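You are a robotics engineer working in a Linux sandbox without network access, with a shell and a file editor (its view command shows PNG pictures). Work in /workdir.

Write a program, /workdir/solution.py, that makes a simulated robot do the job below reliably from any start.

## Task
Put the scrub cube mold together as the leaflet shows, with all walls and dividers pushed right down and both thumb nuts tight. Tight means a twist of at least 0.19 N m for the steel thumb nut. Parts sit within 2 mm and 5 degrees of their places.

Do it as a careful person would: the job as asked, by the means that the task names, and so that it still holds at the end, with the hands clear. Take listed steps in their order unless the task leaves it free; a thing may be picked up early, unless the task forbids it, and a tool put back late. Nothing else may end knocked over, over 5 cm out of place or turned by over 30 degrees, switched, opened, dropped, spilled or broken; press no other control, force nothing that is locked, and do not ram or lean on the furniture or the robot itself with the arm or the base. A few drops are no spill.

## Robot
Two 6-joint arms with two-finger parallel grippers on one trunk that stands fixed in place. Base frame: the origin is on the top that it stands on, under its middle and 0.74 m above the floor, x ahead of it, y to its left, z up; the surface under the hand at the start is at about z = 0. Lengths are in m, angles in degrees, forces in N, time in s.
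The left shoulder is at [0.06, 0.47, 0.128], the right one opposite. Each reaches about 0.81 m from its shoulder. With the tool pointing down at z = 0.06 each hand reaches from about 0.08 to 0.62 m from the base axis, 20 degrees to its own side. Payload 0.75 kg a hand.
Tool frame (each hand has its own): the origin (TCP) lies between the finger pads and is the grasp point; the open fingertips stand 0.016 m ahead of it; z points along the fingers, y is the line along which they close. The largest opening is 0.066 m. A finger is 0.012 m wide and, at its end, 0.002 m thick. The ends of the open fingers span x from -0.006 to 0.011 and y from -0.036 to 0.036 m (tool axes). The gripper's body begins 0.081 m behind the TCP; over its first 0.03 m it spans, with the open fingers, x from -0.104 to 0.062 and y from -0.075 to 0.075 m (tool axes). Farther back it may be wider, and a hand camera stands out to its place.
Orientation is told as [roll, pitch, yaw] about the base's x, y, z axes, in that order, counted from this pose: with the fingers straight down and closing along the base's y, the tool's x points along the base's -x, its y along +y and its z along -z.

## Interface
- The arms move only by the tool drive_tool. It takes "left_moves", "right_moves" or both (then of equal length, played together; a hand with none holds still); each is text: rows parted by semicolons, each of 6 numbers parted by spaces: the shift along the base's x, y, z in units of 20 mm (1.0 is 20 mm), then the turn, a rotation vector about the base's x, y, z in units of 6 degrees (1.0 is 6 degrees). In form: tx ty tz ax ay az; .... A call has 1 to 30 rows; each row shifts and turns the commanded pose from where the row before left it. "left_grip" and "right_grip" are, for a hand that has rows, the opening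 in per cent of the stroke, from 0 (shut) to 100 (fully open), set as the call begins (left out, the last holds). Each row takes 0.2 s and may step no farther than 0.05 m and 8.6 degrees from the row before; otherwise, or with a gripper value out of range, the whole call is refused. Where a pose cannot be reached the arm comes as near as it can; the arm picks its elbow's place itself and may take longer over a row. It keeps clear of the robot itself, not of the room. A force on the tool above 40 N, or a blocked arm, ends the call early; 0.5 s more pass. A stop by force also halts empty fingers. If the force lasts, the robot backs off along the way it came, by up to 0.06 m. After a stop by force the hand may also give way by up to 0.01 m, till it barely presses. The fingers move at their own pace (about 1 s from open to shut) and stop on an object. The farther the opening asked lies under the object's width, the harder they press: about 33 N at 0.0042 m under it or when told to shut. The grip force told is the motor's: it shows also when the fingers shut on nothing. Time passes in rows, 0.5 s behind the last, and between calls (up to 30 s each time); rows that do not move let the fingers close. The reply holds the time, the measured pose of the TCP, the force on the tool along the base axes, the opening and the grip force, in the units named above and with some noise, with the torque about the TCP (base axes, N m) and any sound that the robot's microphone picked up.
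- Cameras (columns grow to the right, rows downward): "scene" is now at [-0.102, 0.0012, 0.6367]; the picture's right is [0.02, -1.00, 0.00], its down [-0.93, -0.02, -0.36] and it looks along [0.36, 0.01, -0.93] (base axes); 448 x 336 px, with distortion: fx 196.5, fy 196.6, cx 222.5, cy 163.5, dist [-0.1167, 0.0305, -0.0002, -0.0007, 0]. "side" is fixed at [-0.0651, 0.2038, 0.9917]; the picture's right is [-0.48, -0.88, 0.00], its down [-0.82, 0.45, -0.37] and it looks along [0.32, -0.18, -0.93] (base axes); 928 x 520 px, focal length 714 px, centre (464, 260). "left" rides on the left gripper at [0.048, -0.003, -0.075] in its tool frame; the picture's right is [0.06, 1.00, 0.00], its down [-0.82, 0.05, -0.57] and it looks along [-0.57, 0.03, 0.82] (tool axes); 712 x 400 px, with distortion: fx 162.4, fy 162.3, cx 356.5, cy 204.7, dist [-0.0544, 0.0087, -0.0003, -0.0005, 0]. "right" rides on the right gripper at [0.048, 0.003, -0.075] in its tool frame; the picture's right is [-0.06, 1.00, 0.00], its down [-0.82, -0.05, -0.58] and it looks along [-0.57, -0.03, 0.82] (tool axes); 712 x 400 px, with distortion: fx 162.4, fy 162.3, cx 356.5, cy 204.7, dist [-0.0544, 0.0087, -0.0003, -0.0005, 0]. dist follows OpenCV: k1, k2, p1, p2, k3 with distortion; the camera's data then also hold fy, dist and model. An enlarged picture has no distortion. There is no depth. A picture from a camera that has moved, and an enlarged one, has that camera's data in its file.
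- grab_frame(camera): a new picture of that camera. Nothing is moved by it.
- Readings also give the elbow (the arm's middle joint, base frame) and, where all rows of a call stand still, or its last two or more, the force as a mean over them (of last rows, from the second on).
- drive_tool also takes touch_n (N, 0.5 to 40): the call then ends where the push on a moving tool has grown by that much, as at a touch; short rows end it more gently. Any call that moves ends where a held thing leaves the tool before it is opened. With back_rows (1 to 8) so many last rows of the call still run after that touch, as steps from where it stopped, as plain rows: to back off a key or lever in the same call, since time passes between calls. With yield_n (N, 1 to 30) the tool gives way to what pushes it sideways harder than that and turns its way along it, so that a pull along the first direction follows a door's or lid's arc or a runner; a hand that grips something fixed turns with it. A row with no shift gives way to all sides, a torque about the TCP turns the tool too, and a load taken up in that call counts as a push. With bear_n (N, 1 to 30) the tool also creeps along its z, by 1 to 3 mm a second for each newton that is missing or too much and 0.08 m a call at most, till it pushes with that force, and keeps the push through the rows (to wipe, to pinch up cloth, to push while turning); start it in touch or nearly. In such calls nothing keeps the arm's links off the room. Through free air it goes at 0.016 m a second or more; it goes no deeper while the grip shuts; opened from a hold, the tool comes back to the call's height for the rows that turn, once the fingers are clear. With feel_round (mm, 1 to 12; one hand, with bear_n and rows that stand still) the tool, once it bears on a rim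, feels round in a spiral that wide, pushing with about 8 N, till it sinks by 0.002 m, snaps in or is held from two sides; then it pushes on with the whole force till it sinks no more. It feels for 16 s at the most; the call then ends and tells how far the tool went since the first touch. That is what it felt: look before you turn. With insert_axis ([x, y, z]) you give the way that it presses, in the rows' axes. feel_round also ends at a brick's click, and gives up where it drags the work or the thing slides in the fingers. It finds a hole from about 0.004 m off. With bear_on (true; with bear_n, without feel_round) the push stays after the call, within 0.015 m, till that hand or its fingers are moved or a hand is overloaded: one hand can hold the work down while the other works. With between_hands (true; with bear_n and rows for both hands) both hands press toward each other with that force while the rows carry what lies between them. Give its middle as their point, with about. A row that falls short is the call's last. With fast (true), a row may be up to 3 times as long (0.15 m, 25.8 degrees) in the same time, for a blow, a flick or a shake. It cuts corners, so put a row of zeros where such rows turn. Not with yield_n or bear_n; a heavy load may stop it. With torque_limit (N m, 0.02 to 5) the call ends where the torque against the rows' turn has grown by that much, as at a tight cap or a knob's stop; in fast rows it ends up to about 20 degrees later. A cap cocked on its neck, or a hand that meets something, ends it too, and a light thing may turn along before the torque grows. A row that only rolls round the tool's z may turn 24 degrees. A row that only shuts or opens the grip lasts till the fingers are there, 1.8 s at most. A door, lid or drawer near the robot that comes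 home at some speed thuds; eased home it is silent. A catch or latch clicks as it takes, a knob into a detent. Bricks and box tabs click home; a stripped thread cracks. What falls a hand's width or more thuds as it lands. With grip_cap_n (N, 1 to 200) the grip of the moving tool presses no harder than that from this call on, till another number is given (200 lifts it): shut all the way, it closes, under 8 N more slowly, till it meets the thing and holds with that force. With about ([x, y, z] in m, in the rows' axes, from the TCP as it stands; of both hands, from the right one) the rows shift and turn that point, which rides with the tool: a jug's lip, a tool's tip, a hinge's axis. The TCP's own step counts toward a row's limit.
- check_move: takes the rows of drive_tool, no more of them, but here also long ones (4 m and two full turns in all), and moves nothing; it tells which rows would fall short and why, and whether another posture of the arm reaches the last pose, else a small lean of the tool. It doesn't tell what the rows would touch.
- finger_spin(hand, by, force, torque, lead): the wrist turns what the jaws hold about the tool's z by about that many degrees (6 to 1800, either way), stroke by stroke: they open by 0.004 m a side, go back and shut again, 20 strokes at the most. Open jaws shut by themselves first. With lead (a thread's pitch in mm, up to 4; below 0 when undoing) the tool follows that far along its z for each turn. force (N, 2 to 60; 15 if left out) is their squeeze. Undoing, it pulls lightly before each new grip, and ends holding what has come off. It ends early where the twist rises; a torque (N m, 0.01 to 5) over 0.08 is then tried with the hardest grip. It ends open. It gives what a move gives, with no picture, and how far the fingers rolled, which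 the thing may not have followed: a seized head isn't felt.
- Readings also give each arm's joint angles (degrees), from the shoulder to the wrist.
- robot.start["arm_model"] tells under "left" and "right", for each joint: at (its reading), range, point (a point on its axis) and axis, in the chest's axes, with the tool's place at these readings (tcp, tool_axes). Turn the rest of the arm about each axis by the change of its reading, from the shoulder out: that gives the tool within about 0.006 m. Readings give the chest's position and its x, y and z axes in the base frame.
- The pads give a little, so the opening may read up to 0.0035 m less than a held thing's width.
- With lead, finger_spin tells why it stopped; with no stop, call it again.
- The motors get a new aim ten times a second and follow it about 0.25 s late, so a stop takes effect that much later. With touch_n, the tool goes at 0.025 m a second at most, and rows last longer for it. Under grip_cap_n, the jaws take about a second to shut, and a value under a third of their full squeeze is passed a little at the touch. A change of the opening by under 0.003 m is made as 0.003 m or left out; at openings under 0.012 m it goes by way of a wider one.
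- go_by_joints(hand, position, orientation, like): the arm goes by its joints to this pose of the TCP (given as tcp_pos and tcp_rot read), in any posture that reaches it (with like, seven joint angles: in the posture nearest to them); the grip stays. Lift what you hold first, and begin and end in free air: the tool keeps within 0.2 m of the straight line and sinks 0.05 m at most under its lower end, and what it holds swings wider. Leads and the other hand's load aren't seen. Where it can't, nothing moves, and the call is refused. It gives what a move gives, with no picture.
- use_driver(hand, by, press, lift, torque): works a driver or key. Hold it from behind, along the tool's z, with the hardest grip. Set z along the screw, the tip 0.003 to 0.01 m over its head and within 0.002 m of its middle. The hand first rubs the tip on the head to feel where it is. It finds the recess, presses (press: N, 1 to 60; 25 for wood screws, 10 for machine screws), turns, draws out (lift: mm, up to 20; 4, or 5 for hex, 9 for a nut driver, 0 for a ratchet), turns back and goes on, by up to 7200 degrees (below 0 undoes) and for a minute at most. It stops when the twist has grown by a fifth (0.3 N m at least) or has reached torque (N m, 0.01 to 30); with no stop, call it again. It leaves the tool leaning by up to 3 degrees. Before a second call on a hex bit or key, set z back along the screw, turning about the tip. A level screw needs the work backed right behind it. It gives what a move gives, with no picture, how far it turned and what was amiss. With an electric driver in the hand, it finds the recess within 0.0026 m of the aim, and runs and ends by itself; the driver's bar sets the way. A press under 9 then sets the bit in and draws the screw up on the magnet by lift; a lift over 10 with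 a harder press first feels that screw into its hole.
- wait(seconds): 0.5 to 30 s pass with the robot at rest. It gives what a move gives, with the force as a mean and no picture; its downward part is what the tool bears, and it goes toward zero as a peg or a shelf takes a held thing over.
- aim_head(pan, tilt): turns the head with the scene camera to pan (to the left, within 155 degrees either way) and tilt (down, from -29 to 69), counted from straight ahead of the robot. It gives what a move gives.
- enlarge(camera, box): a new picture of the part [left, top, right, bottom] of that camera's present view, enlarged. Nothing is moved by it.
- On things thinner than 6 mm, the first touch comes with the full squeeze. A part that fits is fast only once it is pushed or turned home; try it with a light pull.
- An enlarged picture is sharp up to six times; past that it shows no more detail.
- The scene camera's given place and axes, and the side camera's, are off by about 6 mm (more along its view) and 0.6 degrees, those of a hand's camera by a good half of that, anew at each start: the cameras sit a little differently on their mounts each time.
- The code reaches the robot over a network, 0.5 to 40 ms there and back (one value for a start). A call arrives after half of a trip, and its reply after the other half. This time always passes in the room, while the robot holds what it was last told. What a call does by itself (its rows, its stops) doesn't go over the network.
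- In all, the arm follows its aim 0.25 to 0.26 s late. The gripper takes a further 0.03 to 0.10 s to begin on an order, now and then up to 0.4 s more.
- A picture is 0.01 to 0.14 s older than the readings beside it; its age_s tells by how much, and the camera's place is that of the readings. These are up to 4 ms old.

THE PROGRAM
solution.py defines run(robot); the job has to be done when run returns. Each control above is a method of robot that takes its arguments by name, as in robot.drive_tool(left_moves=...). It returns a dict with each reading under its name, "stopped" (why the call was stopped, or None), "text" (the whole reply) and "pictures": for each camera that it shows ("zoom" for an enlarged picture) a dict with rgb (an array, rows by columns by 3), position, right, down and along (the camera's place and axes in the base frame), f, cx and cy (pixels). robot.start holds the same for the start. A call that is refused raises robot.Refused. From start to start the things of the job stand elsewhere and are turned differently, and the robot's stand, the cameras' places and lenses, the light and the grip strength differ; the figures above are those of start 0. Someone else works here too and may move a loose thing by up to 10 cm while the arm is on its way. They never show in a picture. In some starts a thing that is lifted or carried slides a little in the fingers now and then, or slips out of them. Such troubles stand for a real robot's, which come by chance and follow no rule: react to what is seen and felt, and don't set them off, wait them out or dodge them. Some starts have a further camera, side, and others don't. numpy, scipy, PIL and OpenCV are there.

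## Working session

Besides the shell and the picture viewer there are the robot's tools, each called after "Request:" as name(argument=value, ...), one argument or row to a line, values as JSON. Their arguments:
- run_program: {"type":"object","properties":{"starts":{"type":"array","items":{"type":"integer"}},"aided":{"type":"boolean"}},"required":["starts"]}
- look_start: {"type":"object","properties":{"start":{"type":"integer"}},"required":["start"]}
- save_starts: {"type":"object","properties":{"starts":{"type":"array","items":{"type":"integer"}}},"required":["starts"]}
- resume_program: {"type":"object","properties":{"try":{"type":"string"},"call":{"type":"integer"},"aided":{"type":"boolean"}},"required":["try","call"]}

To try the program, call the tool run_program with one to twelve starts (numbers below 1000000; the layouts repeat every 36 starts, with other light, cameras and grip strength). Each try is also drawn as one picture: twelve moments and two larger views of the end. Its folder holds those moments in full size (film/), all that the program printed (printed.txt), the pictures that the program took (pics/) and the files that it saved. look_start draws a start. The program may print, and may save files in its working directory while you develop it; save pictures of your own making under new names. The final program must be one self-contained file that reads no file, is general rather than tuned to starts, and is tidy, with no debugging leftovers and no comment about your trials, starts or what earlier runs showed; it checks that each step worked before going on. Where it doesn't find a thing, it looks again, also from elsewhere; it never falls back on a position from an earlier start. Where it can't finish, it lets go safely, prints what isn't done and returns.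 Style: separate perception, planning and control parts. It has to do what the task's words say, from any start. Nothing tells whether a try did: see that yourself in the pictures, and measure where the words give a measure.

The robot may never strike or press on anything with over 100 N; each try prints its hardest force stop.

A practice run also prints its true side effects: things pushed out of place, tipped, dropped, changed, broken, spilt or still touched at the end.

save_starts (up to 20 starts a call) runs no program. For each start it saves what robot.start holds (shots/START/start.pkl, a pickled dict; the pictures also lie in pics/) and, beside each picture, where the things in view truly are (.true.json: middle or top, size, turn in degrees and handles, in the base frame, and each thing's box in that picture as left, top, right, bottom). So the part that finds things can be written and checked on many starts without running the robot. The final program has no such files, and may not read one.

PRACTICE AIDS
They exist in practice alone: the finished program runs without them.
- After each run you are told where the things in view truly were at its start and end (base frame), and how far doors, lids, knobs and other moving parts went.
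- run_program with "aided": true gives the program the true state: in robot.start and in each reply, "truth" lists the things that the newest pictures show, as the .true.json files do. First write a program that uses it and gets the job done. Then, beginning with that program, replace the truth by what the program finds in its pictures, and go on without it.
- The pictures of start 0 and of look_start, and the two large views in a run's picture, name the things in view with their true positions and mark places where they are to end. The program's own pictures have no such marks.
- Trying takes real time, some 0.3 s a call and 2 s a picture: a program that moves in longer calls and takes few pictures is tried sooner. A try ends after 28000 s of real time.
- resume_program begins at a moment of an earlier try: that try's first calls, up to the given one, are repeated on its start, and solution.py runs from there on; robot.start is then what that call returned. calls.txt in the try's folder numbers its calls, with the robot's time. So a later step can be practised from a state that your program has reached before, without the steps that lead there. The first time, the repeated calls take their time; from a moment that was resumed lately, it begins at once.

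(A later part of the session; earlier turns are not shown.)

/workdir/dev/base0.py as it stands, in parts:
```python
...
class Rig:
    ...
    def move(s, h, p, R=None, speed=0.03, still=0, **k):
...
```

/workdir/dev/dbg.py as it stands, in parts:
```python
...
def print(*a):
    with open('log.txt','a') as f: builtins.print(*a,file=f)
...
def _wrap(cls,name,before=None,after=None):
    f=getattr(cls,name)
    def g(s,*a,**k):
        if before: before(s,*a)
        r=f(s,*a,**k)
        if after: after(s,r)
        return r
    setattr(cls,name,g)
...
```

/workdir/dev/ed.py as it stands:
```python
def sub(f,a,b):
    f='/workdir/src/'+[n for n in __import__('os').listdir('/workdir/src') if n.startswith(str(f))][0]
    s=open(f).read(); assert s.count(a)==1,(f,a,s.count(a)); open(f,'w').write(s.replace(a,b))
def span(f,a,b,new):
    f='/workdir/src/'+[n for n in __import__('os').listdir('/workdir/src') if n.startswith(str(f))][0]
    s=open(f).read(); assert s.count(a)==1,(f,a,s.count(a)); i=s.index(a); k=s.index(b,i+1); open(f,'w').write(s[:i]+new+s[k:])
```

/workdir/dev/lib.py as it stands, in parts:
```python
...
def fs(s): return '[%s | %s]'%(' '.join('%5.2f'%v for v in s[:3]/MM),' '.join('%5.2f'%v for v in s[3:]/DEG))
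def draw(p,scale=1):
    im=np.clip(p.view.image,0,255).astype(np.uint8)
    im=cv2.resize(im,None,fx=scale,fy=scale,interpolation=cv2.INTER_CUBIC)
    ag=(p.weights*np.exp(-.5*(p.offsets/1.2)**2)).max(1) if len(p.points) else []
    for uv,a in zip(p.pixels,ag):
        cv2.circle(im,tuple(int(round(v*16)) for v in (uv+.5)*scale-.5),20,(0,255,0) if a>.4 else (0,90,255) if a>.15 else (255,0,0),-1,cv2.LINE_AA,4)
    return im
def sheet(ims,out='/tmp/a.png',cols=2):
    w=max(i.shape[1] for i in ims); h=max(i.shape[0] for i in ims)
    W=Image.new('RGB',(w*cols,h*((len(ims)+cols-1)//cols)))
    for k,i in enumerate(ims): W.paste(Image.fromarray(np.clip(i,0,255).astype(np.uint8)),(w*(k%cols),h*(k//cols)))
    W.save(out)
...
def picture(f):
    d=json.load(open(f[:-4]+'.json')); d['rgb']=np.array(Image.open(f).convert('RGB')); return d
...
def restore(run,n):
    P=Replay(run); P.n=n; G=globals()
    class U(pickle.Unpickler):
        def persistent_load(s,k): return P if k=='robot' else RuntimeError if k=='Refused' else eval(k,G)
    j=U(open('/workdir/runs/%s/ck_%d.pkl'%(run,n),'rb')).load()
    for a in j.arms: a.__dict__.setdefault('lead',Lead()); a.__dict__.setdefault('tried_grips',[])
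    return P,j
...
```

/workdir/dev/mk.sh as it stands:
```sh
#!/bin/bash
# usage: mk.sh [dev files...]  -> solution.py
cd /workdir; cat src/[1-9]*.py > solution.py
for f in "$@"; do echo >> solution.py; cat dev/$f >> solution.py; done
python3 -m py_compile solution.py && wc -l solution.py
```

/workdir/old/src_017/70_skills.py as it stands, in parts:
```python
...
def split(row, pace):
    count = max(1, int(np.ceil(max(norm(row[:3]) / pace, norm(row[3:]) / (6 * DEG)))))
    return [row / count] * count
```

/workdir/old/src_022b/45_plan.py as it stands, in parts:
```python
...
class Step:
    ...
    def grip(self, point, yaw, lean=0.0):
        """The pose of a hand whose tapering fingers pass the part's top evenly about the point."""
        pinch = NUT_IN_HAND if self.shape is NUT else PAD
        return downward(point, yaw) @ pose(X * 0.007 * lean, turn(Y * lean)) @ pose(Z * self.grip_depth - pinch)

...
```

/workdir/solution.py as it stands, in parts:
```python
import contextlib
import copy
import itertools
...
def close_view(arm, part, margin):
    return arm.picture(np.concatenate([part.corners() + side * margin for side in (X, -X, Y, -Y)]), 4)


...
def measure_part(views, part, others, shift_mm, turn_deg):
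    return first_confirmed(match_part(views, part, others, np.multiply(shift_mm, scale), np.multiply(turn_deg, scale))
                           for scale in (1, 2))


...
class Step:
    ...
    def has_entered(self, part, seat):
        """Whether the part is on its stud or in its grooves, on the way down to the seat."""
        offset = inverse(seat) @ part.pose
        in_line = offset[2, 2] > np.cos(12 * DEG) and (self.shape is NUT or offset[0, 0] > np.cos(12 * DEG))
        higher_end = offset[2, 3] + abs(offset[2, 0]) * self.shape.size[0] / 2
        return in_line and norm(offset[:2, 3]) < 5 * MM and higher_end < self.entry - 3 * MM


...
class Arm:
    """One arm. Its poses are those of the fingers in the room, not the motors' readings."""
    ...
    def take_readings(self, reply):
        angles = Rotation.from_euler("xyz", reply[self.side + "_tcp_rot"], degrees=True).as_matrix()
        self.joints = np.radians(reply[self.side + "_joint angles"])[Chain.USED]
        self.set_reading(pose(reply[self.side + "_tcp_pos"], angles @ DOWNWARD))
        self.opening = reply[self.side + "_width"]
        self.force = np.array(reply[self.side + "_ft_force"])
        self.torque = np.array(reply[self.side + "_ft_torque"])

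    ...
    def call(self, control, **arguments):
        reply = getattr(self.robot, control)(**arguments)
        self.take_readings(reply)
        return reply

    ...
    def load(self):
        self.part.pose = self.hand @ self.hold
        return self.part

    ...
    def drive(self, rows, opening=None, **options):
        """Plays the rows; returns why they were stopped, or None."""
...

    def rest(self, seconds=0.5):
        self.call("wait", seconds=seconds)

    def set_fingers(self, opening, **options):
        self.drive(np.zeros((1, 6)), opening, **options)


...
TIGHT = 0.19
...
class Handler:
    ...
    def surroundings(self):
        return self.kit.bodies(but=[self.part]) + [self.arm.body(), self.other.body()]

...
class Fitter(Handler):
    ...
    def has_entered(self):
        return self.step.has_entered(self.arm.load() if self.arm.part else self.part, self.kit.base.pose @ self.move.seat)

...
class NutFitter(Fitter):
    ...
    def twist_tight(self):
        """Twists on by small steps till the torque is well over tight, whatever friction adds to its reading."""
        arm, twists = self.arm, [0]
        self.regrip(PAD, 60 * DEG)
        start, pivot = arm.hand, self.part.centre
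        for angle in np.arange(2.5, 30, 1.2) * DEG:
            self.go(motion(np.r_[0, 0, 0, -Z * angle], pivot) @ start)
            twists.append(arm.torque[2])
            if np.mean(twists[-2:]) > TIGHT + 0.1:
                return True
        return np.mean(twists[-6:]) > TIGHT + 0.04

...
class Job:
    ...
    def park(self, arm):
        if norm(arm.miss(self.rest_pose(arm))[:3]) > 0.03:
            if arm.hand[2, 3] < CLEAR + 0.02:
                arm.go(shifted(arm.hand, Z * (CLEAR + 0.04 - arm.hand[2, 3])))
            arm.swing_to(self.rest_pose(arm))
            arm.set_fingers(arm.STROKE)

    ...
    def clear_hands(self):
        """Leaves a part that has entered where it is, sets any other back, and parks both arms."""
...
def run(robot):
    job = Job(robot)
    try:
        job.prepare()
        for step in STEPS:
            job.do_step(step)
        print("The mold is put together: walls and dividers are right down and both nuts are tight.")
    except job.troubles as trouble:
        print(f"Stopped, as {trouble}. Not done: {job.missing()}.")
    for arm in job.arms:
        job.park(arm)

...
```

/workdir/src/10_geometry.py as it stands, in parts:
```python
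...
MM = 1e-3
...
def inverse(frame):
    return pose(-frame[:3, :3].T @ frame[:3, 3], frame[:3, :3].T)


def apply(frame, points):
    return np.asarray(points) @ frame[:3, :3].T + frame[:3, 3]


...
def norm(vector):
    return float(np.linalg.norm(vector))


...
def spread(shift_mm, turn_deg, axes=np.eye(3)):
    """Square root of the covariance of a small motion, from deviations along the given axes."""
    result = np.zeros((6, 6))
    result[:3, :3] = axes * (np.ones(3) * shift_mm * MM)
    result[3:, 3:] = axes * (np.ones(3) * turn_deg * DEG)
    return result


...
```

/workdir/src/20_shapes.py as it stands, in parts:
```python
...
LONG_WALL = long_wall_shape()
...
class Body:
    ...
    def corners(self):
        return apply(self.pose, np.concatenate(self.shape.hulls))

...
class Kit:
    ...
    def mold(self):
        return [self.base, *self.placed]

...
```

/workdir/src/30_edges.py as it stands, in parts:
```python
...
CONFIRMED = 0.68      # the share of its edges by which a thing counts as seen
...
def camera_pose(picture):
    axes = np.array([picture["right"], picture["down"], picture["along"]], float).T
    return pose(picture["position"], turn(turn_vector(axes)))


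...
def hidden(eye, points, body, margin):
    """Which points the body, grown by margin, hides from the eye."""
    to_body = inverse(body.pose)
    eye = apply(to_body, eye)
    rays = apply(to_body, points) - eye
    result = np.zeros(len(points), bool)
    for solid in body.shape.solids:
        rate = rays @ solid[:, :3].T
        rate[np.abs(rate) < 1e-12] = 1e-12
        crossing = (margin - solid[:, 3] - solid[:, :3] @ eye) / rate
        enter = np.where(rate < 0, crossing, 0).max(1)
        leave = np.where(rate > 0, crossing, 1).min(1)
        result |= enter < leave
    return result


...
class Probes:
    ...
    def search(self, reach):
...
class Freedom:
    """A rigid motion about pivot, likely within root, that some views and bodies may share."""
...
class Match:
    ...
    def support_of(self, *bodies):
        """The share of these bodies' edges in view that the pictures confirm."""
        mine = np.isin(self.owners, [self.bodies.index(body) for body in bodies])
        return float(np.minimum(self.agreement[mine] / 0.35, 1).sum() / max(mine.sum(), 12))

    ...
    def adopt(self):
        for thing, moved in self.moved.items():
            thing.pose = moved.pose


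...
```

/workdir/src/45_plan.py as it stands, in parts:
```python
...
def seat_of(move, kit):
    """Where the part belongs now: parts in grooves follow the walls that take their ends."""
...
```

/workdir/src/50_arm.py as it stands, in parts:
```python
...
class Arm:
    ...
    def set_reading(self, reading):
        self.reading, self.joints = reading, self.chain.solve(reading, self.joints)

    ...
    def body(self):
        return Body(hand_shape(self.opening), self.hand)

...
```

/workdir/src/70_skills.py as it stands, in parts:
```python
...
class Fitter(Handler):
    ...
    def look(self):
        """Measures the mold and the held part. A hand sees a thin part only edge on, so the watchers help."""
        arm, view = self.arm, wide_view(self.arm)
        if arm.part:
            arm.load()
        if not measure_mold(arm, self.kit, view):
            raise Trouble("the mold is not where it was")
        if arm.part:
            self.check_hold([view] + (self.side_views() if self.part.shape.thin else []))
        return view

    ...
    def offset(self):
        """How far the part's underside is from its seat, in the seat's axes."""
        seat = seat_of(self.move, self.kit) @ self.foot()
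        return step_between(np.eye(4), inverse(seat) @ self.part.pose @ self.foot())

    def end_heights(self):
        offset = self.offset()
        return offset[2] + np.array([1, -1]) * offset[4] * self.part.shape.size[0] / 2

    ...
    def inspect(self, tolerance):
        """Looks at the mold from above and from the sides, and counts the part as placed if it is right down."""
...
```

View /tmp/a.png

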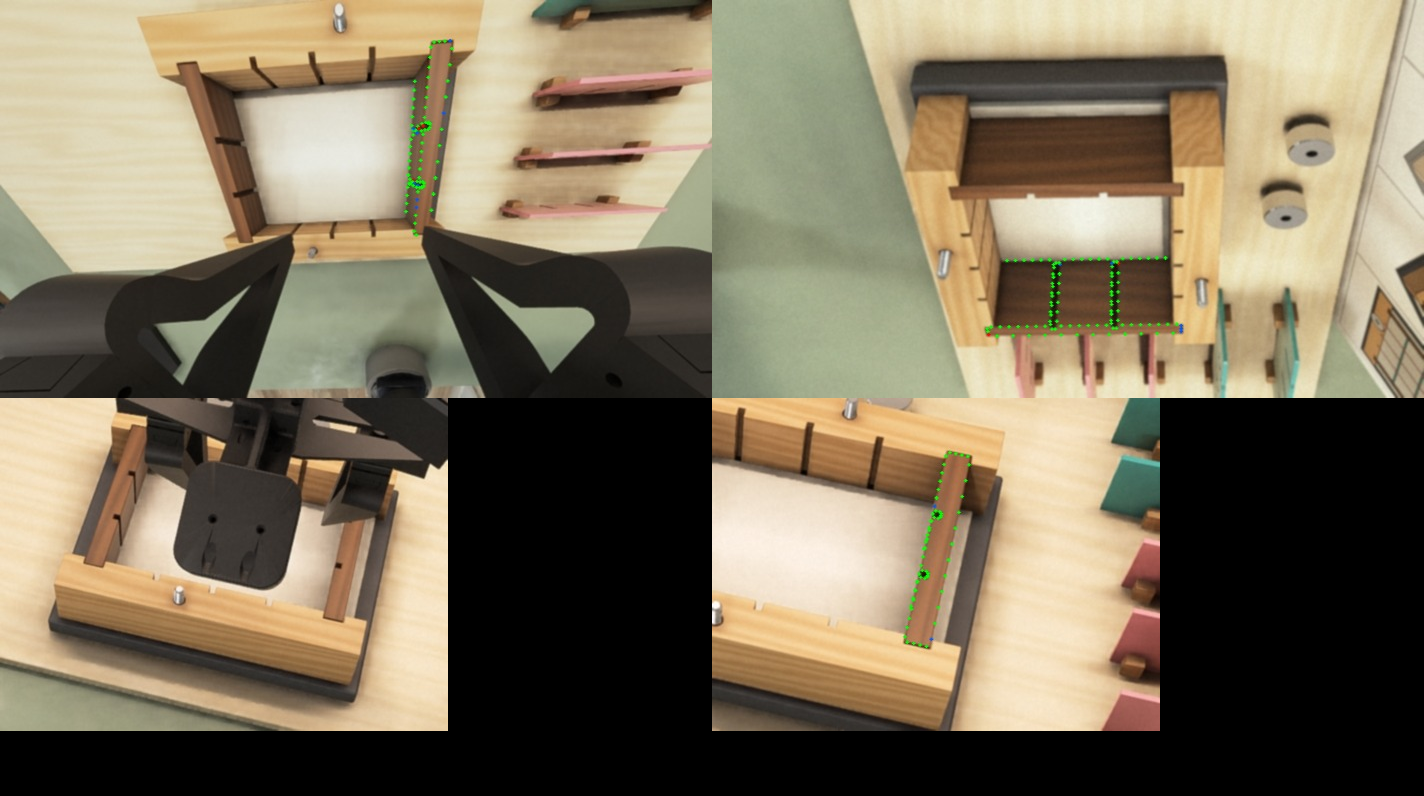

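```bash
cd /workdir; cat > dev/t_insp.py <<'EOF'
exec(open('/workdir/dev/lib.py').read())
import re
class Seq(Replay):
    def enlarge(s,**k):
        s.n=min(c for c in s.z if c>s.n); return {'pictures':{'zoom':picture(s.z[s.n])}}
Replay=Seq
def cases(pat,names):
    for f in sorted(glob.glob('/workdir/runs/%s*/log.txt'%pat)):
        run=f.split('/')[3]; ck=None
        for l in open(f):
            w=l.split()
            if l.startswith('MOVE'): name=w[1]+' '+w[2]
            if l.startswith('== checkpoint') and w[3]=='lower': ck=int(w[2])
            if w and w[0]=='insp' and name in names: yield run,name,ck,int(re.search(r' c(\d+)',l).group(1))
def one(run,ck,c):
    P,j=restore(run,ck); s=j.handlers[0]; P.n=c-1
    s.go=lambda *a,**k:None; s.arm.part=None; s.arm.opening=.066
    s.arm.set_reading(camera_pose(picture(P.z[c]))@inverse(s.arm.told_mount))
    class Done(Exception): pass
    def stop(*a): raise Done
    s.kit.place=stop
    try: s.inspect(1.3*MM)
    except (Done,Trouble) as e: ok=isinstance(e,Done)
    return s,ok
if __name__=='__main__':
    for run,name,ck,c in cases(sys.argv[1],sys.argv[2].split(',')):
        s,ok=one(run,ck,c); print(run,name,c,ok,fs(s.offset()),s.end_heights()/MM,flush=True)
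EOF
time python3 dev/t_insp.py 031 "short wall"
```

```text
031_start10 short wall 181 True [ 1.06 -0.05 -0.14 | -0.05  0.11  0.02] [-0.03 -0.24]
031_start10 short wall 240 True [-0.39  0.20  0.02 | -0.01 -0.03 -0.17] [-0.02  0.05]
031_start26 short wall 189 True [-0.65 -0.14 -0.13 | -0.09 -0.03  0.08] [-0.16 -0.1 ]
031_start26 short wall 230 True [ 0.10  0.20 -0.08 | -0.02 -0.11 -0.12] [-0.19  0.02]
031_start42 short wall 200 True [ 0.05 -0.27 -0.13 | -0.26  0.35 -0.02] [ 0.21 -0.46]
031_start42 short wall 243 True [-0.72  0.23 -0.03 | -0.19 -0.07 -0.03] [-0.09  0.04]
031_start52 short wall 185 True [ 0.21 -0.47  0.11 | -0.29  0.04  0.08] [0.15 0.07]
031_start52 short wall 307 True [ 1.17  0.01 -0.35 | -0.14 -0.05 -0.02] [-0.4 -0.3]
031_start53 short wall 220 True [-0.40 -0.30 -0.16 | -0.34  0.06 -0.01] [-0.11 -0.21]
031_start53 short wall 260 True [-0.84  0.22  0.08 | -0.34 -0.13  0.04] [-0.05  0.21]
031_start58 short wall 193 True [-0.58  0.27 -0.18 | -0.09 -0.04  0.15] [-0.23 -0.14]
031_start58 short wall 247 True [ 0.05  0.17  0.17 | -0.17 -0.07  0.06] [0.09 0.24]
031_start63 short wall 209 True [-0.28 -0.04 -0.17 | -0.47 -0.06  0.06] [-0.22 -0.11]
031_start63 short wall 247 True [ 0.51  0.01  0.04 |  0.02 -0.14 -0.12] [-0.09  0.18]
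031_start66 short wall 196 True [-0.77 -0.20 -0.11 | -0.25 -0.00  0.02] [-0.11 -0.1 ]
031_start66 short wall 241 True [-0.84  0.07 -0.05 | -0.03  0.03 -0.10] [-0.02 -0.08]
031_start67 short wall 201 True [-0.47 -0.03 -0.08 | -0.29 -0.04  0.02] [-0.11 -0.04]
031_start67 short wall 240 True [ 0.81 -0.15 -0.05 |  0.15 -0.02 -0.18] [-0.07 -0.04]
031_start69 short wall 187 True [ 0.23 -0.19 -0.25 | -0.22  0.03 -0.04] [-0.22 -0.29]
031_start69 short wall 253 False [ 0.25 -0.48  2.25 |  0.29 -0.32  0.06] [1.94 2.56]
031_start69 short wall 294 True [ 0.63  0.21 -0.53 | -0.11 -0.10 -0.09] [-0.63 -0.42]
real	0m7.216s
user	0m7.062s
sys	0m0.179s
```

```bash
cd /workdir; cat > /tmp/t1.py <<'EOF'
__name__='x'
exec(open('/workdir/dev/t_insp.py').read())
_h=hidden
M=[1]
def hidden(eye,points,body,margin):
    if margin>0 and body.shape is LONG_WALL: margin=M[0]*MM
    return _h(eye,points,body,margin)
C=list(cases('031',['short wall']))+list(cases('030',['short wall']))+list(cases('024',['short wall']))
for m in (1,2.5,4):
    M[0]=m; R=[]
    for run,name,ck,c in C:
        try: s,ok=one(run,ck,c)
        except Exception as e: continue
        R.append(np.r_[s.offset()[:2]/MM,s.end_heights()/MM])
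        if not ok: print(m,run,c,R[-1])
    R=np.array(R); print(m,len(R),R.mean(0),R.std(0),abs(R).max(0))
M[0]=1
_me=match_edges; L=[]
def match_edges(*a,**k):
    m=_me(*a,**k); L.append((a,m)); return m
s,ok=one('031_start69',*[(ck,c) for r,n,ck,c in C if r=='031_start69' and c==253][0])
a,m=L[-1]; s.part.pose=seat_of(s.move,s.kit)
m0=_me(*a,guesses=0)
for q in (m,m0): print(q.score,q.support,q.count,q.state,[len(p.points) for p in q.probes])
sheet([draw(q.probes[0],2)[40:500,600:1100] for q in (m,m0)]+[draw(q.probes[1],2)[400:760,500:1000] for q in (m,m0)])
EOF
time python3 /tmp/t1.py
```

```text
1 031_start69 253 [ 0.25 -0.48  1.94  2.56]
1 33 [-0.06 -0.06 -0.04 -0.  ] [0.54 0.21 0.39 0.48] [1.17 0.48 1.94 2.56]
2.5 031_start69 253 [ 0.29 -0.47  1.87  2.58]
2.5 33 [-0.05 -0.05 -0.04  0.  ] [0.52 0.21 0.38 0.48] [1.2  0.47 1.87 2.58]
4 031_start69 253 [ 0.3  -0.47  1.87  2.57]
4 33 [-0.05 -0.05 -0.05  0.01] [0.51 0.21 0.38 0.48] [1.2  0.47 1.87 2.57]
87.26270739628055 0.9704241801764663 194 [ 0.31 -1.15  1.5   0.41 -0.32  0.2  -0.3 ] [88, 106, 0]
87.50804504709143 0.9713838592693492 194 [ 0.27 -1.15  1.51  0.46 -0.31  0.21 -0.27] [88, 106, 0]
real	0m31.536s
user	0m31.103s
sys	0m0.332s
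```

View /tmp/a.png

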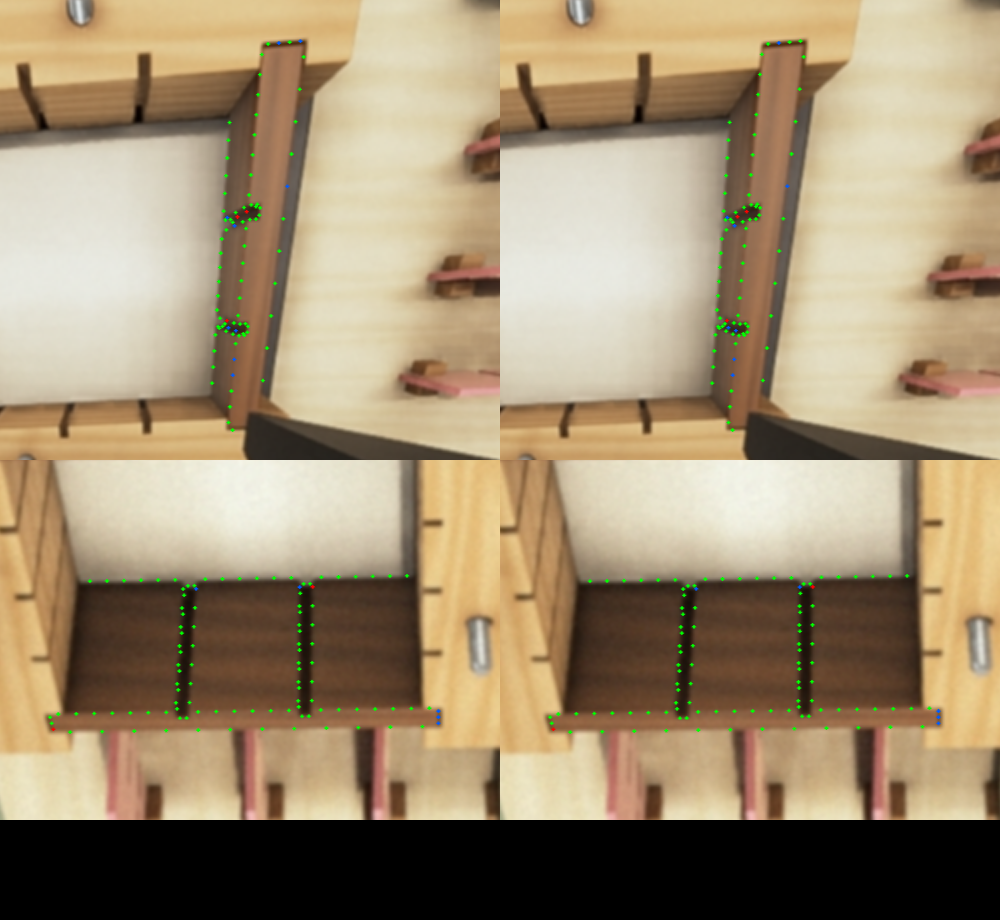

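```bash
cd /workdir; cat > /tmp/t1.py <<'EOF'
__name__='x'
exec(open('/workdir/dev/t_insp.py').read())
C=list(cases('031',['short wall']))
_me=match_edges; L=[]
def match_edges(*a,**k):
    m=_me(*a,**k); L.append((a,m)); print(len(a[1]),'%.1f %.2f'%(m.score,m.support),m.count,m.state,[round(m.support_of(b),2) for b in a[1]]); return m
s,ok=one('031_start69',*[(ck,c) for r,n,ck,c in C if r=='031_start69' and c==253][0])
a,m=[x for x in L if len(x[0][1])>1 and x[0][3][0].members[0] is x[0][0][0]][0]
L.clear()
s,ok=one('031_start69',*[(ck,c) for r,n,ck,c in C if r=='031_start69' and c==294][0])
a2,m2=[x for x in L if len(x[0][1])>1 and x[0][3][0].members[0] is x[0][0][0]][0]
sheet([draw(q.probes[0],2)[80:740,370:1070] for q in (m,m2)])
EOF
time python3 /tmp/t1.py
```

```text
4 180.4 0.95 364 [ 0.54 -0.23  0.69  0.16 -0.37  0.12 -0.23] [0.94, 0.92, 0.95, 1.0]
4 136.5 0.83 400 [ 0.39  0.63  0.15 -0.43  0.04 -0.44  1.13] [0.85, 0.72, 0.89, 0.92]
4 46.3 0.98 96 [-0.06 -0.06  0.25 -0.2   0.36  0.36  0.53] [1.0, 0.97, 0.0, 0.0]
1 87.3 0.97 194 [ 0.31 -1.15  1.5   0.41 -0.32  0.2  -0.3 ] [0.97]
4 174.9 0.96 364 [ 0.02  0.04  0.81  0.3  -0.48 -0.39 -0.07] [0.92, 0.96, 0.96, 0.96]
4 185.8 0.94 448 [ 0.47 -0.22 -0.26  0.06  0.16 -0.01 -0.05] [0.79, 0.96, 0.99, 0.98]
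4 87.5 0.98 189 [-0.08  0.07  0.24 -1.    0.27  0.3   0.03] [0.97, 0.98, 0.0, 1.0]
1 71.0 0.97 120 [ 1.19  0.48 -0.35 -0.16 -0.1  -0.29  0.02] [0.97]
real	0m1.346s
user	0m1.499s
sys	0m0.052s
```

View /tmp/a.png

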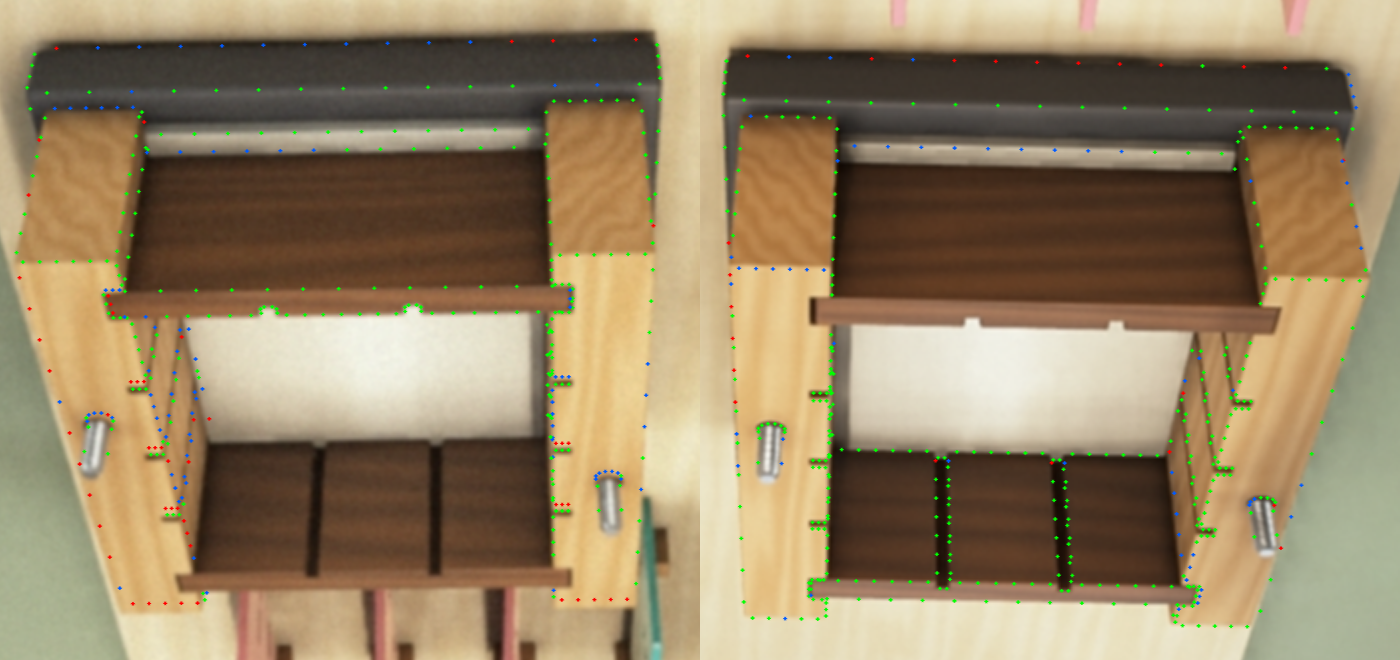

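```bash
cd /workdir; cat > /tmp/t1.py <<'EOF'
__name__='x'
exec(open('/workdir/dev/t_insp.py').read())
C=list(cases('031',['short wall','long wall','thumb nut','long divider','short divider']))
S=[]
def side_views(watchers, hands, kit, part):
    def confirmed(view):
        def m(shift,t,g=3): return match_edges([view], kit.mold(), kit.loose + hands,[Freedom([view], kit.base.centre, spread(shift, t))],g)
        p0=view.pose; a=m(3,.4); b=m(8,.4); a.adopt(); p1=view.pose; c=m(1.2,.4); c.adopt()
        d=norm(apply(inverse(p1),kit.base.centre)-apply(inverse(view.pose),kit.base.centre))/MM
        S.append((view.size[0],a.support,b.support,c.support,d,a.count))
        if max(b.support,c.support)>a.support+.025 or a.support<.85: print(run,name,cc,np.array(S[-1]),a.state)
        return c.support>CONFIRMED
    views = [watcher.picture(np.concatenate([kit.base.corners(), part.corners()]), 6) for watcher in watchers]
    return list(filter(confirmed, views))
R={}
for run,name,ck,cc in C:
    s,ok=one(run,ck,cc); R.setdefault(name,[]).append(np.r_[s.offset()[:2]/MM,s.end_heights()/MM])
    if not ok: print('FAIL',run,name,cc,R[name][-1])
for k,v in R.items(): v=np.array(v); print(k,len(v),v.mean(0),v.std(0),abs(v).max(0))
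S=np.array(S)
for w in (712,448): print(np.percentile(S[S[:,0]==w],[0,5,25,50,75,95,100],axis=0).T)
EOF
time python3 /tmp/t1.py
```

```text
031_start42 short wall 243 [712.     0.88   0.9    0.91   0.68 172.  ] [-1.69  0.6   0.42 -0.22 -0.31  0.38 -0.24]
031_start42 short divider 710 [712.     0.31   0.31   0.31   0.1  602.  ] [ 0.02 -0.11  0.37  1.11 -0.27  0.04 -0.12]
031_start52 long wall 106 [712.   0.   0.   0.   0.   0.] [-0.09  0.18  0.19 -0.41 -0.01 -0.1  -0.16]
031_start52 long wall 145 [712.     0.49   0.19   0.     1.49 132.  ] [0. 0. 0. 0. 0. 0. 0.]
031_start52 short wall 185 [712.     0.     0.94   0.     0.     0.  ] [ 0.87  0.04  0.37 -0.17 -0.08  0.42 -0.85]
031_start52 thumb nut 401 [712.     0.46   0.48   0.45   0.19 136.  ] [ 0.28 -0.58  0.36 -0.02  0.11 -0.23 -0.02]
031_start52 short divider 682 [448.     0.75   0.74   0.75   0.22  88.  ] [ 0.34  0.46  0.64  0.22  0.48 -0.13 -0.7 ]
031_start52 short divider 742 [712.     0.47   0.54   0.7    1.93  48.  ] [ 0.38 -0.52  0.49 -0.   -0.67 -0.52 -0.06]
031_start52 short divider 801 [712.     0.38   0.38   0.41   0.6  636.  ] [-0.06 -0.09  0.14  0.51 -0.38  0.69 -0.64]
031_start58 long wall 113 [712.     0.83   0.83   0.85   0.2  115.  ] [ 1.18 -0.6  -0.42 -0.78  0.26 -0.11  0.09]
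031_start63 long wall 109 [712.     0.84   0.84   0.84   0.04 118.  ] [ 0.52 -0.07 -0.01 -0.01  0.21 -0.14 -0.3 ]
031_start66 thumb nut 450 [712.     0.35   0.35   0.49   3.49 548.  ] [ 0.02 -0.54  0.06 -0.66 -0.25  0.34  0.38]
031_start66 long divider 507 [712.   0.   0.   0.   0.   0.] [0. 0. 0. 0. 0. 0. 0.]
031_start66 long divider 574 [712.   0.   0.   0.   0.   0.] [0.33 0.9  0.64 0.41 0.13 0.99 0.16]
031_start67 long divider 501 [712.     0.45   0.45   0.48   0.61 590.  ] [ 0.23  0.15  0.25 -0.55 -0.1   0.57  0.27]
031_start69 short wall 253 [712.     0.83   0.83   0.     1.42 400.  ] [ 0.39  0.63  0.15 -0.43  0.04 -0.44  1.13]
031_start69 thumb nut 489 [712.     0.     0.05   0.     0.     0.  ] [ 0.25 -0.45  0.25 -0.36  0.77  0.3  -0.36]
031_start69 short divider 800 [712.     0.58   0.58   0.58   0.   126.  ] [0. 0. 0. 0. 0. 0. 0.]
long wall 20 [-0.02  0.14  0.16  0.24] [0.33 0.18 0.39 0.42] [0.7  0.56 1.   1.17]
short wall 21 [-0.06 -0.01 -0.14 -0.1 ] [0.66 0.19 0.21 0.25] [1.16 0.34 0.6  0.73]
thumb nut 20 [0.03 0.09 0.08 0.12] [0.28 0.25 0.2  0.19] [0.56 0.52 0.6  0.52]
long divider 20 [-0.06 -0.07  0.05 -0.11] [0.33 0.23 0.21 0.11] [0.61 0.5  0.52 0.43]
short divider 30 [-0.08  0.04 -0.02 -0.01] [0.11 0.08 0.11 0.11] [0.28 0.21 0.27 0.23]
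[[712.   712.   712.   712.   712.   712.   712.  ]
 [  0.     0.33   0.9    0.93   0.94   0.95   0.98]
 [  0.     0.25   0.89   0.93   0.94   0.95   0.98]
 [  0.     0.     0.89   0.93   0.94   0.95   0.98]
 [  0.     0.     0.03   0.05   0.14   1.05   3.49]
 [  0.    74.5  271.   517.   618.   652.5  668.  ]]
[[448.   448.   448.   448.   448.   448.   448.  ]
 [  0.75   0.94   0.96   0.97   0.98   1.     1.  ]
 [  0.74   0.94   0.96   0.97   0.98   1.     1.  ]
 [  0.75   0.94   0.96   0.97   0.98   1.     1.  ]
 [  0.01   0.02   0.06   0.1    0.16   0.26   0.41]
 [ 41.    59.5  115.   197.   366.5  489.5  665.  ]]
real	1m18.723s
user	1m29.347s
sys	0m2.490s
```

```bash
cd /workdir; mkdir -p old/c10; cp src/* old/c10/; python3 - <<'EOF'
exec(open('dev/ed.py').read())
sub(30,'''    """Which points the body, grown by margin, hides from the eye."""
    to_body = inverse(body.pose)
    eye = apply(to_body, eye)
    rays = apply(to_body, points) - eye
    result = np.zeros(len(points), bool)
''','''    """Which points the body, grown by margin, hides from the eye. What is right by the eye hides nothing."""
    to_body = inverse(body.pose)
    eye = apply(to_body, eye)
    rays = apply(to_body, points) - eye
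    nearest = 0.03 / np.linalg.norm(rays, axis=1, keepdims=True)
    result = np.zeros(len(points), bool)
''')
sub(30,"np.where(rate < 0, crossing, 0).max(1)","np.where(rate < 0, np.maximum(crossing, nearest), nearest).max(1)")
EOF
time python3 /tmp/t1.py
```

```text
031_start52 short divider 682 [448.     0.75   0.74   0.75   0.22  88.  ] [ 0.34  0.46  0.64  0.22  0.48 -0.13 -0.7 ]
031_start58 long wall 113 [712.     0.83   0.83   0.85   0.2  115.  ] [ 1.18 -0.6  -0.42 -0.78  0.26 -0.11  0.09]
031_start63 long wall 109 [712.     0.84   0.84   0.84   0.04 118.  ] [ 0.52 -0.07 -0.01 -0.01  0.21 -0.14 -0.3 ]
long wall 20 [-0.01  0.11  0.22  0.25] [0.31 0.17 0.25 0.21] [0.63 0.56 0.73 0.8 ]
short wall 21 [-0.08 -0.02 -0.12 -0.07] [0.61 0.2  0.14 0.15] [1.16 0.48 0.49 0.31]
thumb nut 20 [0.04 0.1  0.12 0.16] [0.28 0.25 0.05 0.08] [0.56 0.54 0.24 0.31]
long divider 20 [-0.04 -0.04 -0.01 -0.1 ] [0.34 0.23 0.14 0.08] [0.61 0.5  0.27 0.21]
short divider 30 [-0.09  0.04 -0.04 -0.03] [0.12 0.08 0.06 0.08] [0.28 0.21 0.18 0.17]
[[712.   712.   712.   712.   712.   712.   712.  ]
 [  0.83   0.89   0.92   0.93   0.95   0.96   0.98]
 [  0.83   0.88   0.92   0.93   0.95   0.96   0.98]
 [  0.84   0.89   0.92   0.93   0.95   0.96   0.98]
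 [  0.     0.01   0.03   0.05   0.08   0.17   0.35]
 [115.   117.   380.5  543.   623.   657.   668.  ]]
[[448.   448.   448.   448.   448.   448.   448.  ]
 [  0.75   0.94   0.96   0.97   0.98   1.     1.  ]
 [  0.74   0.94   0.96   0.97   0.98   1.     1.  ]
 [  0.75   0.94   0.96   0.97   0.98   1.     1.  ]
 [  0.01   0.02   0.06   0.1    0.16   0.26   0.41]
 [ 41.    59.5  115.   197.   366.5  489.5  665.  ]]
real	1m19.037s
user	1m31.884s
sys	0m2.322s
```

```bash
cd /workdir; grep -n "nearest" src/30_edges.py; cat > /tmp/t2.py <<'EOF'
__name__='x'
exec(open('/workdir/dev/t_insp.py').read())
_h=hidden
M=[1]
def hidden(eye,points,body,margin):
    if margin>0 and body.shape is LONG_WALL: margin=M[0]*MM
    return _h(eye,points,body,margin)
def lowers(pat):
    for f in sorted(glob.glob('/workdir/runs/%s*/log.txt'%pat)):
        run=f.split('/')[3]; cs=[]
        for l in open(f):
            w=l.split()
            if l.startswith('MOVE'): name=w[1]+' '+w[2]
            if l.startswith('== checkpoint'):
                if cs: yield run,ck,cs
                cs=[]; ck=int(w[2])
            if w and w[0]=='lowe' and name=='short wall': cs.append((int(re.search(r' c(\d+)',l).group(1)),int(w[-1])-29))
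for run,ck,cs in lowers('031'):
    print(run,ck,'true',[t for c,t in cs][-4:] if len(cs)<12 else [t for c,t in cs])
    for m in (1,4):
        M[0]=m; P,j=restore(run,ck); s=j.handlers[0]; out=[]
        for c,t in cs:
            P.n=c-1
            try: s.look()
            except Trouble as e: print(e)
            out.append('%.1f,%.1f'%tuple(s.end_heights()/MM))
        print('   ',m,' '.join(out[-4:] if len(cs)<12 else out))
EOF
time python3 /tmp/t2.py
```

```text
54:    nearest = 0.03 / np.linalg.norm(rays, axis=1, keepdims=True)
60:        enter = np.where(rate < 0, np.maximum(crossing, nearest), nearest).max(1)
031_start10 158 true [19, 10, 1, 0]
    1 21.5,21.9 10.6,13.3 1.4,2.2 0.2,0.2
    4 21.5,21.9 10.6,13.3 1.7,2.2 0.3,0.2
031_start10 197 true [0, 0, 0, 0]
    1 1.5,0.9 1.5,1.1 1.6,1.2 1.7,1.8
    4 1.7,0.8 1.6,1.1 1.7,1.2 1.7,1.1
031_start26 167 true [23, 14, 4, 0]
    1 24.4,24.0 15.7,16.0 6.3,5.4 0.3,1.1
    4 24.4,24.0 15.7,16.0 6.3,5.4 0.3,1.1
031_start26 207 true [21, 13, 6, 0]
    1 21.3,22.1 13.0,13.7 6.1,6.3 -0.2,0.2
    4 21.3,22.1 13.0,13.7 6.1,6.3 -0.1,0.3
031_start42 177 true [20, 10, 0, 0]
    1 20.5,21.3 10.8,10.7 0.7,1.3 0.4,0.5
    4 20.5,21.3 10.8,10.7 0.9,1.1 0.5,0.6
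031_start42 220 true [23, 15, 6, 0]
    1 24.1,24.2 15.5,15.3 7.2,7.1 -0.1,-0.3
    4 24.1,24.2 15.5,15.3 7.2,7.1 -0.3,-0.5
031_start52 161 true [22, 14, 5, 0]
    1 21.8,21.3 13.7,14.1 5.1,5.3 -0.5,-0.2
    4 21.8,21.3 13.7,14.1 5.1,5.3 -0.5,-0.5
031_start52 201 true [39, 26, 20, 11, 2, 0, 0, 0, 0, 0, 0, 0, 0]
    1 42.8,42.7 27.7,30.8 21.7,21.9 12.5,12.0 4.0,4.1 1.6,1.9 4.5,2.4 4.1,2.5 4.0,2.5 3.6,2.2 3.7,2.1 3.3,2.3 2.9,2.2
    4 42.8,42.7 27.7,30.8 21.7,21.9 12.5,12.0 4.0,4.1 1.5,1.1 1.7,1.4 1.5,2.2 1.0,2.4 0.5,1.8 0.0,2.5 -0.4,3.2 0.8,0.7
031_start52 282 true [0, 0, 0, 0]
    1 3.3,2.0 3.0,2.0 2.9,2.0 3.2,1.7
    4 2.9,2.1 2.6,2.4 2.4,2.6 2.1,2.9
031_start53 199 true [21, 11, 2, 0]
    1 20.6,21.3 12.1,11.1 2.2,1.9 -0.1,0.1
    4 20.6,21.3 12.1,11.1 2.3,1.9 -0.1,0.0
031_start53 236 true [19, 10, 2, 0]
    1 18.6,18.2 10.0,10.1 2.2,1.9 0.0,-0.5
    4 18.6,18.2 10.0,10.1 2.3,1.7 0.0,-0.5
031_start58 167 true [11, 1, 0, 0]
    1 11.6,11.4 2.6,3.2 0.5,1.3 0.8,0.9
    4 11.6,11.4 2.7,3.2 0.8,1.2 0.8,0.9
031_start58 211 true [23, 13, 5, 0]
    1 23.5,22.7 13.1,13.8 4.4,5.1 0.9,-0.4
    4 23.5,22.7 13.1,13.8 4.4,5.1 0.4,-0.2
031_start63 188 true [24, 15, 7, 0]
    1 24.1,23.6 15.3,15.2 6.4,6.4 -0.7,-0.0
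    4 24.1,23.6 15.3,15.2 6.4,6.4 -0.7,-0.0
031_start63 225 true [20, 12, 3, 0]
    1 21.2,22.2 12.4,12.9 3.4,3.8 0.6,0.0
    4 21.2,22.2 12.4,12.9 3.4,3.9 0.7,0.0
031_start66 173 true [23, 15, 5, 0]
    1 23.1,23.6 14.3,15.0 5.5,5.6 0.2,0.3
    4 23.1,23.6 14.3,15.0 5.5,5.6 0.1,0.3
031_start66 217 true [20, 9, 2, 0]
    1 20.3,21.1 9.9,10.9 2.5,2.8 0.7,0.1
    4 20.3,21.1 9.9,10.9 2.6,2.8 0.7,-0.0
031_start67 179 true [22, 14, 5, 0]
    1 22.7,22.1 14.0,14.1 5.6,5.5 0.2,0.4
    4 22.7,22.1 14.0,14.1 5.6,5.5 0.2,0.4
031_start67 218 true [21, 12, 4, 0]
    1 21.8,22.1 13.1,12.8 4.5,4.2 0.5,0.7
    4 21.8,22.1 13.1,12.8 4.5,4.2 0.5,0.7
031_start69 165 true [23, 14, 5, 0]
    1 23.1,23.7 14.2,14.8 5.8,5.7 -0.1,0.5
    4 23.1,23.7 14.2,14.8 5.8,5.7 -0.2,0.5
031_start69 230 true [21, 14, 7, 0]
    1 21.8,21.9 14.2,14.1 6.9,6.9 0.1,0.7
    4 21.8,21.9 14.2,14.1 6.9,6.9 0.1,0.7
031_start69 275 true [0, 0, 0, 0]
    1 1.6,1.6 2.5,1.7 2.4,2.3 1.3,1.6
    4 1.6,1.2 1.7,1.1 1.8,1.7 2.1,1.8
real	0m25.539s
user	0m24.965s
sys	0m0.600s
```

```bash
cd /workdir; python3 - <<'EOF'
exec(open('dev/ed.py').read())
sub(70,'''A hand sees a thin part only edge on, so the watchers help."""''','''The hand sees little of a part in grooves, so the watchers help."""''')
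sub(70,"self.side_views() if self.part.shape.thin else []","self.side_views() if self.step.in_grooves else []")
EOF
grep -B4 TIGHT runs/031_start58/log.txt | cut -c1-150; ls runs/031_start58 | grep -v '^m[0-9]\|^ck'; sed -n 335,350p runs/031_start58/calls.txt | cut -c1-200; for s in 10 26 42 52 53 58 63 66 67 69; do grep -B4 TIGHT runs/031_start$s/log.txt | grep -o ' c[0-9]*\|TIGHT [^]]*' | tr '\n' ' '; echo; done
```

```text
    nut_   [ 0.20 -0.10  1.09 | -0.00  0.19 -0.02] c341 F1,0,-1.3 #0 0.94 v1 #63 0.92 T [-4.1 -1.2 -1.1] [-1.1 -0.5] foot 65
      hand [-0.03 -0.2  16.07] [0.51 0.01] base [259.86  78.3    9.54] 88.8
    nut_   [ 0.02  0.02  0.81 |  0.08  0.36  0.04] c350 F3,-9,-2.0 #0 0.94 v1 #0 0.91 T [-4.3 -1.3 -0.8] [-0.8 -0.1] foot 65
      hand [-1.05 -0.8  16.18] [-0.1   0.12] base [259.86  78.26   9.43] 88.7
  TIGHT [ 0.28 -0.03  0.26] base [259.86  78.26   9.43] 88.7
--
    nut_   [ 0.36  0.44  1.48 |  0.08  0.07 -0.05] c440 F2,-3,-0.6 #0 0.95 v1 #0 0.95 T [-4.1 -1.6 -1.3] [-1.3 -0.7] foot 65
      hand [-0.37 -1.29 15.88] [0.3  0.05] base [259.05  80.01   9.36] 89.6
    nut_   [ 0.03  0.29  0.61 | -0.08  0.48  0.05] c460 F-5,8,1.4 #0 0.95 v1 #0 0.94 T [-4.1 -1.1 -0.5] [-0.5  0.1] foot 65
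      hand [-1.59 -1.35 15.85] [-0.06  0.05] base [258.89  80.23   9.46] 89.6
  TIGHT [-0.24 -0.06  0.3 ] base [258.89  80.23   9.46] 89.6
calls.txt
film
film.png
log.txt
pics
printed.txt
solution.py
335 339.9 s drive_tool
336 340.7 s drive_tool
337 346.3 s drive_tool
338 347.1 s go_by_joints
339 348.1 s drive_tool
340 348.8 s drive_tool
341 348.8 s enlarge
342 349.7 s drive_tool
343 350.5 s drive_tool
344 351.2 s drive_tool
345 352.0 s drive_tool
346 353.1 s drive_tool
347 353.9 s drive_tool
348 354.6 s drive_tool
349 355.4 s drive_tool
350 355.4 s enlarge
 c329  c339 TIGHT [-0.27 -0.05  0.3   c442  c458 TIGHT [-0.3   0.    0.36 
 c315  c322 TIGHT [-0.07  0.06  0.37  c413  c424 TIGHT [0.16 0.31 0.3  
 c334  c342 TIGHT [0.18 0.26 0.34  c446  c458 TIGHT [-0.41 -0.05  0.32 
 c390  c397 TIGHT [-0.22 -0.15  0.35  c483  c491 TIGHT [-0.07 -0.06  0.34 
 c352  c363 TIGHT [0.36 0.12 0.29  c456  c468 TIGHT [0.15 0.23 0.35 
 c341  c350 TIGHT [ 0.28 -0.03  0.26  c440  c460 TIGHT [-0.24 -0.06  0.3  
 c326  c347 TIGHT [0.15 0.19 0.32  c437  c443 TIGHT [-0.23 -0.23  0.31 
 c326  c333 TIGHT [-0.11  0.07  0.37  c435  c446 TIGHT [-0.16 -0.02  0.35 
 c324  c331 TIGHT [-0.27 -0.04  0.28  c418  c429 TIGHT [-0.25 -0.26  0.32 
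 c378  c384 TIGHT [0.4  0.21 0.31  c478  c485 TIGHT [-0.27 -0.2   0.4  
```

```bash
cd /workdir; dev/mk.sh; awk 'length>120{print FILENAME":"FNR": "$0}' src/*.py; python3 - <<'EOF'
import ast,re,collections
s=open('/workdir/solution.py').read(); t=ast.parse(s)
defs=set(); loads=collections.Counter()
for n in ast.walk(t):
    if isinstance(n,(ast.FunctionDef,ast.ClassDef)): defs.add(n.name)
    if isinstance(n,ast.Name): (defs.add(n.id) if isinstance(n.ctx,ast.Store) else loads.update([n.id]))
    if isinstance(n,ast.Attribute): (defs.add(n.attr) if isinstance(n.ctx,ast.Store) else loads.update([n.attr]))
    if isinstance(n,ast.arg): defs.add(n.arg)
print([d for d in defs if not loads[d]])
for f in ast.walk(t):
    if isinstance(f,ast.FunctionDef):
        st={n.id for n in ast.walk(f) if isinstance(n,ast.Name) and isinstance(n.ctx,ast.Store)}|{a.arg for a in ast.walk(f) if isinstance(a,ast.arg)}
        ld={n.id for n in ast.walk(f) if isinstance(n,ast.Name) and isinstance(n.ctx,ast.Load)}
        if st-ld-{'_','self'}: print(f.name,st-ld)
EOF
```

```text
1927 solution.py
src/50_arm.py:41:         self.learnt = np.zeros((2, 6))      # what has been lacking hereabouts: in any case, and in the sense of a change
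src/70_skills.py:51:         if not measure_part([view or close_view(self.arm, part, 2.5 * shift_mm * MM)], part, self.surroundings(), *doubts):
src/70_skills.py:170:         return self.step.has_entered(self.arm.load() if self.arm.part else self.part, self.kit.base.pose @ self.move.seat)
['force', '_', 'run']
```

```bash
cd /workdir; python3 - <<'EOF'
exec(open('dev/ed.py').read())
sub(50,"      # what has been lacking hereabouts: in any case, and in the sense of a change","      # what has been lacking hereabouts: always, and in the sense of a change")
sub(70,'''        if not measure_part([view or close_view(self.arm, part, 2.5 * shift_mm * MM)], part, self.surroundings(), *doubts):
''','''        view = view or close_view(self.arm, part, 2.5 * shift_mm * MM)
        if not measure_part([view], part, self.surroundings(), *doubts):
''')
sub(70,'''        return self.step.has_entered(self.arm.load() if self.arm.part else self.part, self.kit.base.pose @ self.move.seat)
''','''        part = self.arm.load() if self.arm.part else self.part
        return self.step.has_entered(part, self.kit.base.pose @ self.move.seat)
''')
sub(50,'''        self.force = np.array(reply[self.side + "_ft_force"])
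''','')
sub(50,'''    def rest(self, seconds=0.5):
        self.call("wait", seconds=seconds)

    def set_fingers(self, opening, **options):
        self.drive(np.zeros((1, 6)), opening, **options)
''','''    def set_fingers(self, opening):
        self.drive(np.zeros((1, 6)), opening)
''')
sub(70,"if np.mean(twists[-2:]) > TIGHT + 0.1:","if np.mean(twists[-3:]) > TIGHT + 0.1:")
sub(10,"import contextlib\n",'''"""Puts the scrub cube mold together in the leaflet's order: long walls, short walls, thumb nuts,
long dividers, short dividers.

Perception matches the edges of the kit's shapes in the pictures of the head and the hands.
Planning chooses the part, the arm and the grip. Control lowers each part by sight, presses or
screws it home, and has it looked at before the next one is fetched.
"""
import contextlib
''')
sub(90,'''    for arm in job.arms:
        job.park(arm)''','''    with contextlib.suppress(*job.troubles):
        job.clear_hands()''')
EOF
cat >> dev/dbg.py <<'EOF'
_tr=Arm.take_readings
def _tr2(s,reply): _tr(s,reply); s.force=np.array(reply[s.side+'_ft_force']); _TW.append(s.torque[2])
Arm.take_readings=_tr2; _TW=[]
_wrap(NutFitter,'twist_tight',before=lambda s:_TW.clear(),after=lambda s,r:print('  TWISTS',r,np.array(_TW)))
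EOF
dev/mk.sh; tail -c 400 solution.py
```

```text
1932 solution.py
f run(robot):
    job = Job(robot)
    try:
        job.prepare()
        for step in STEPS:
            job.do_step(step)
        print("The mold is put together: walls and dividers are right down and both nuts are tight.")
    except job.troubles as trouble:
        print(f"Stopped, as {trouble}. Not done: {job.missing()}.")
    with contextlib.suppress(*job.troubles):
        job.clear_hands()
```

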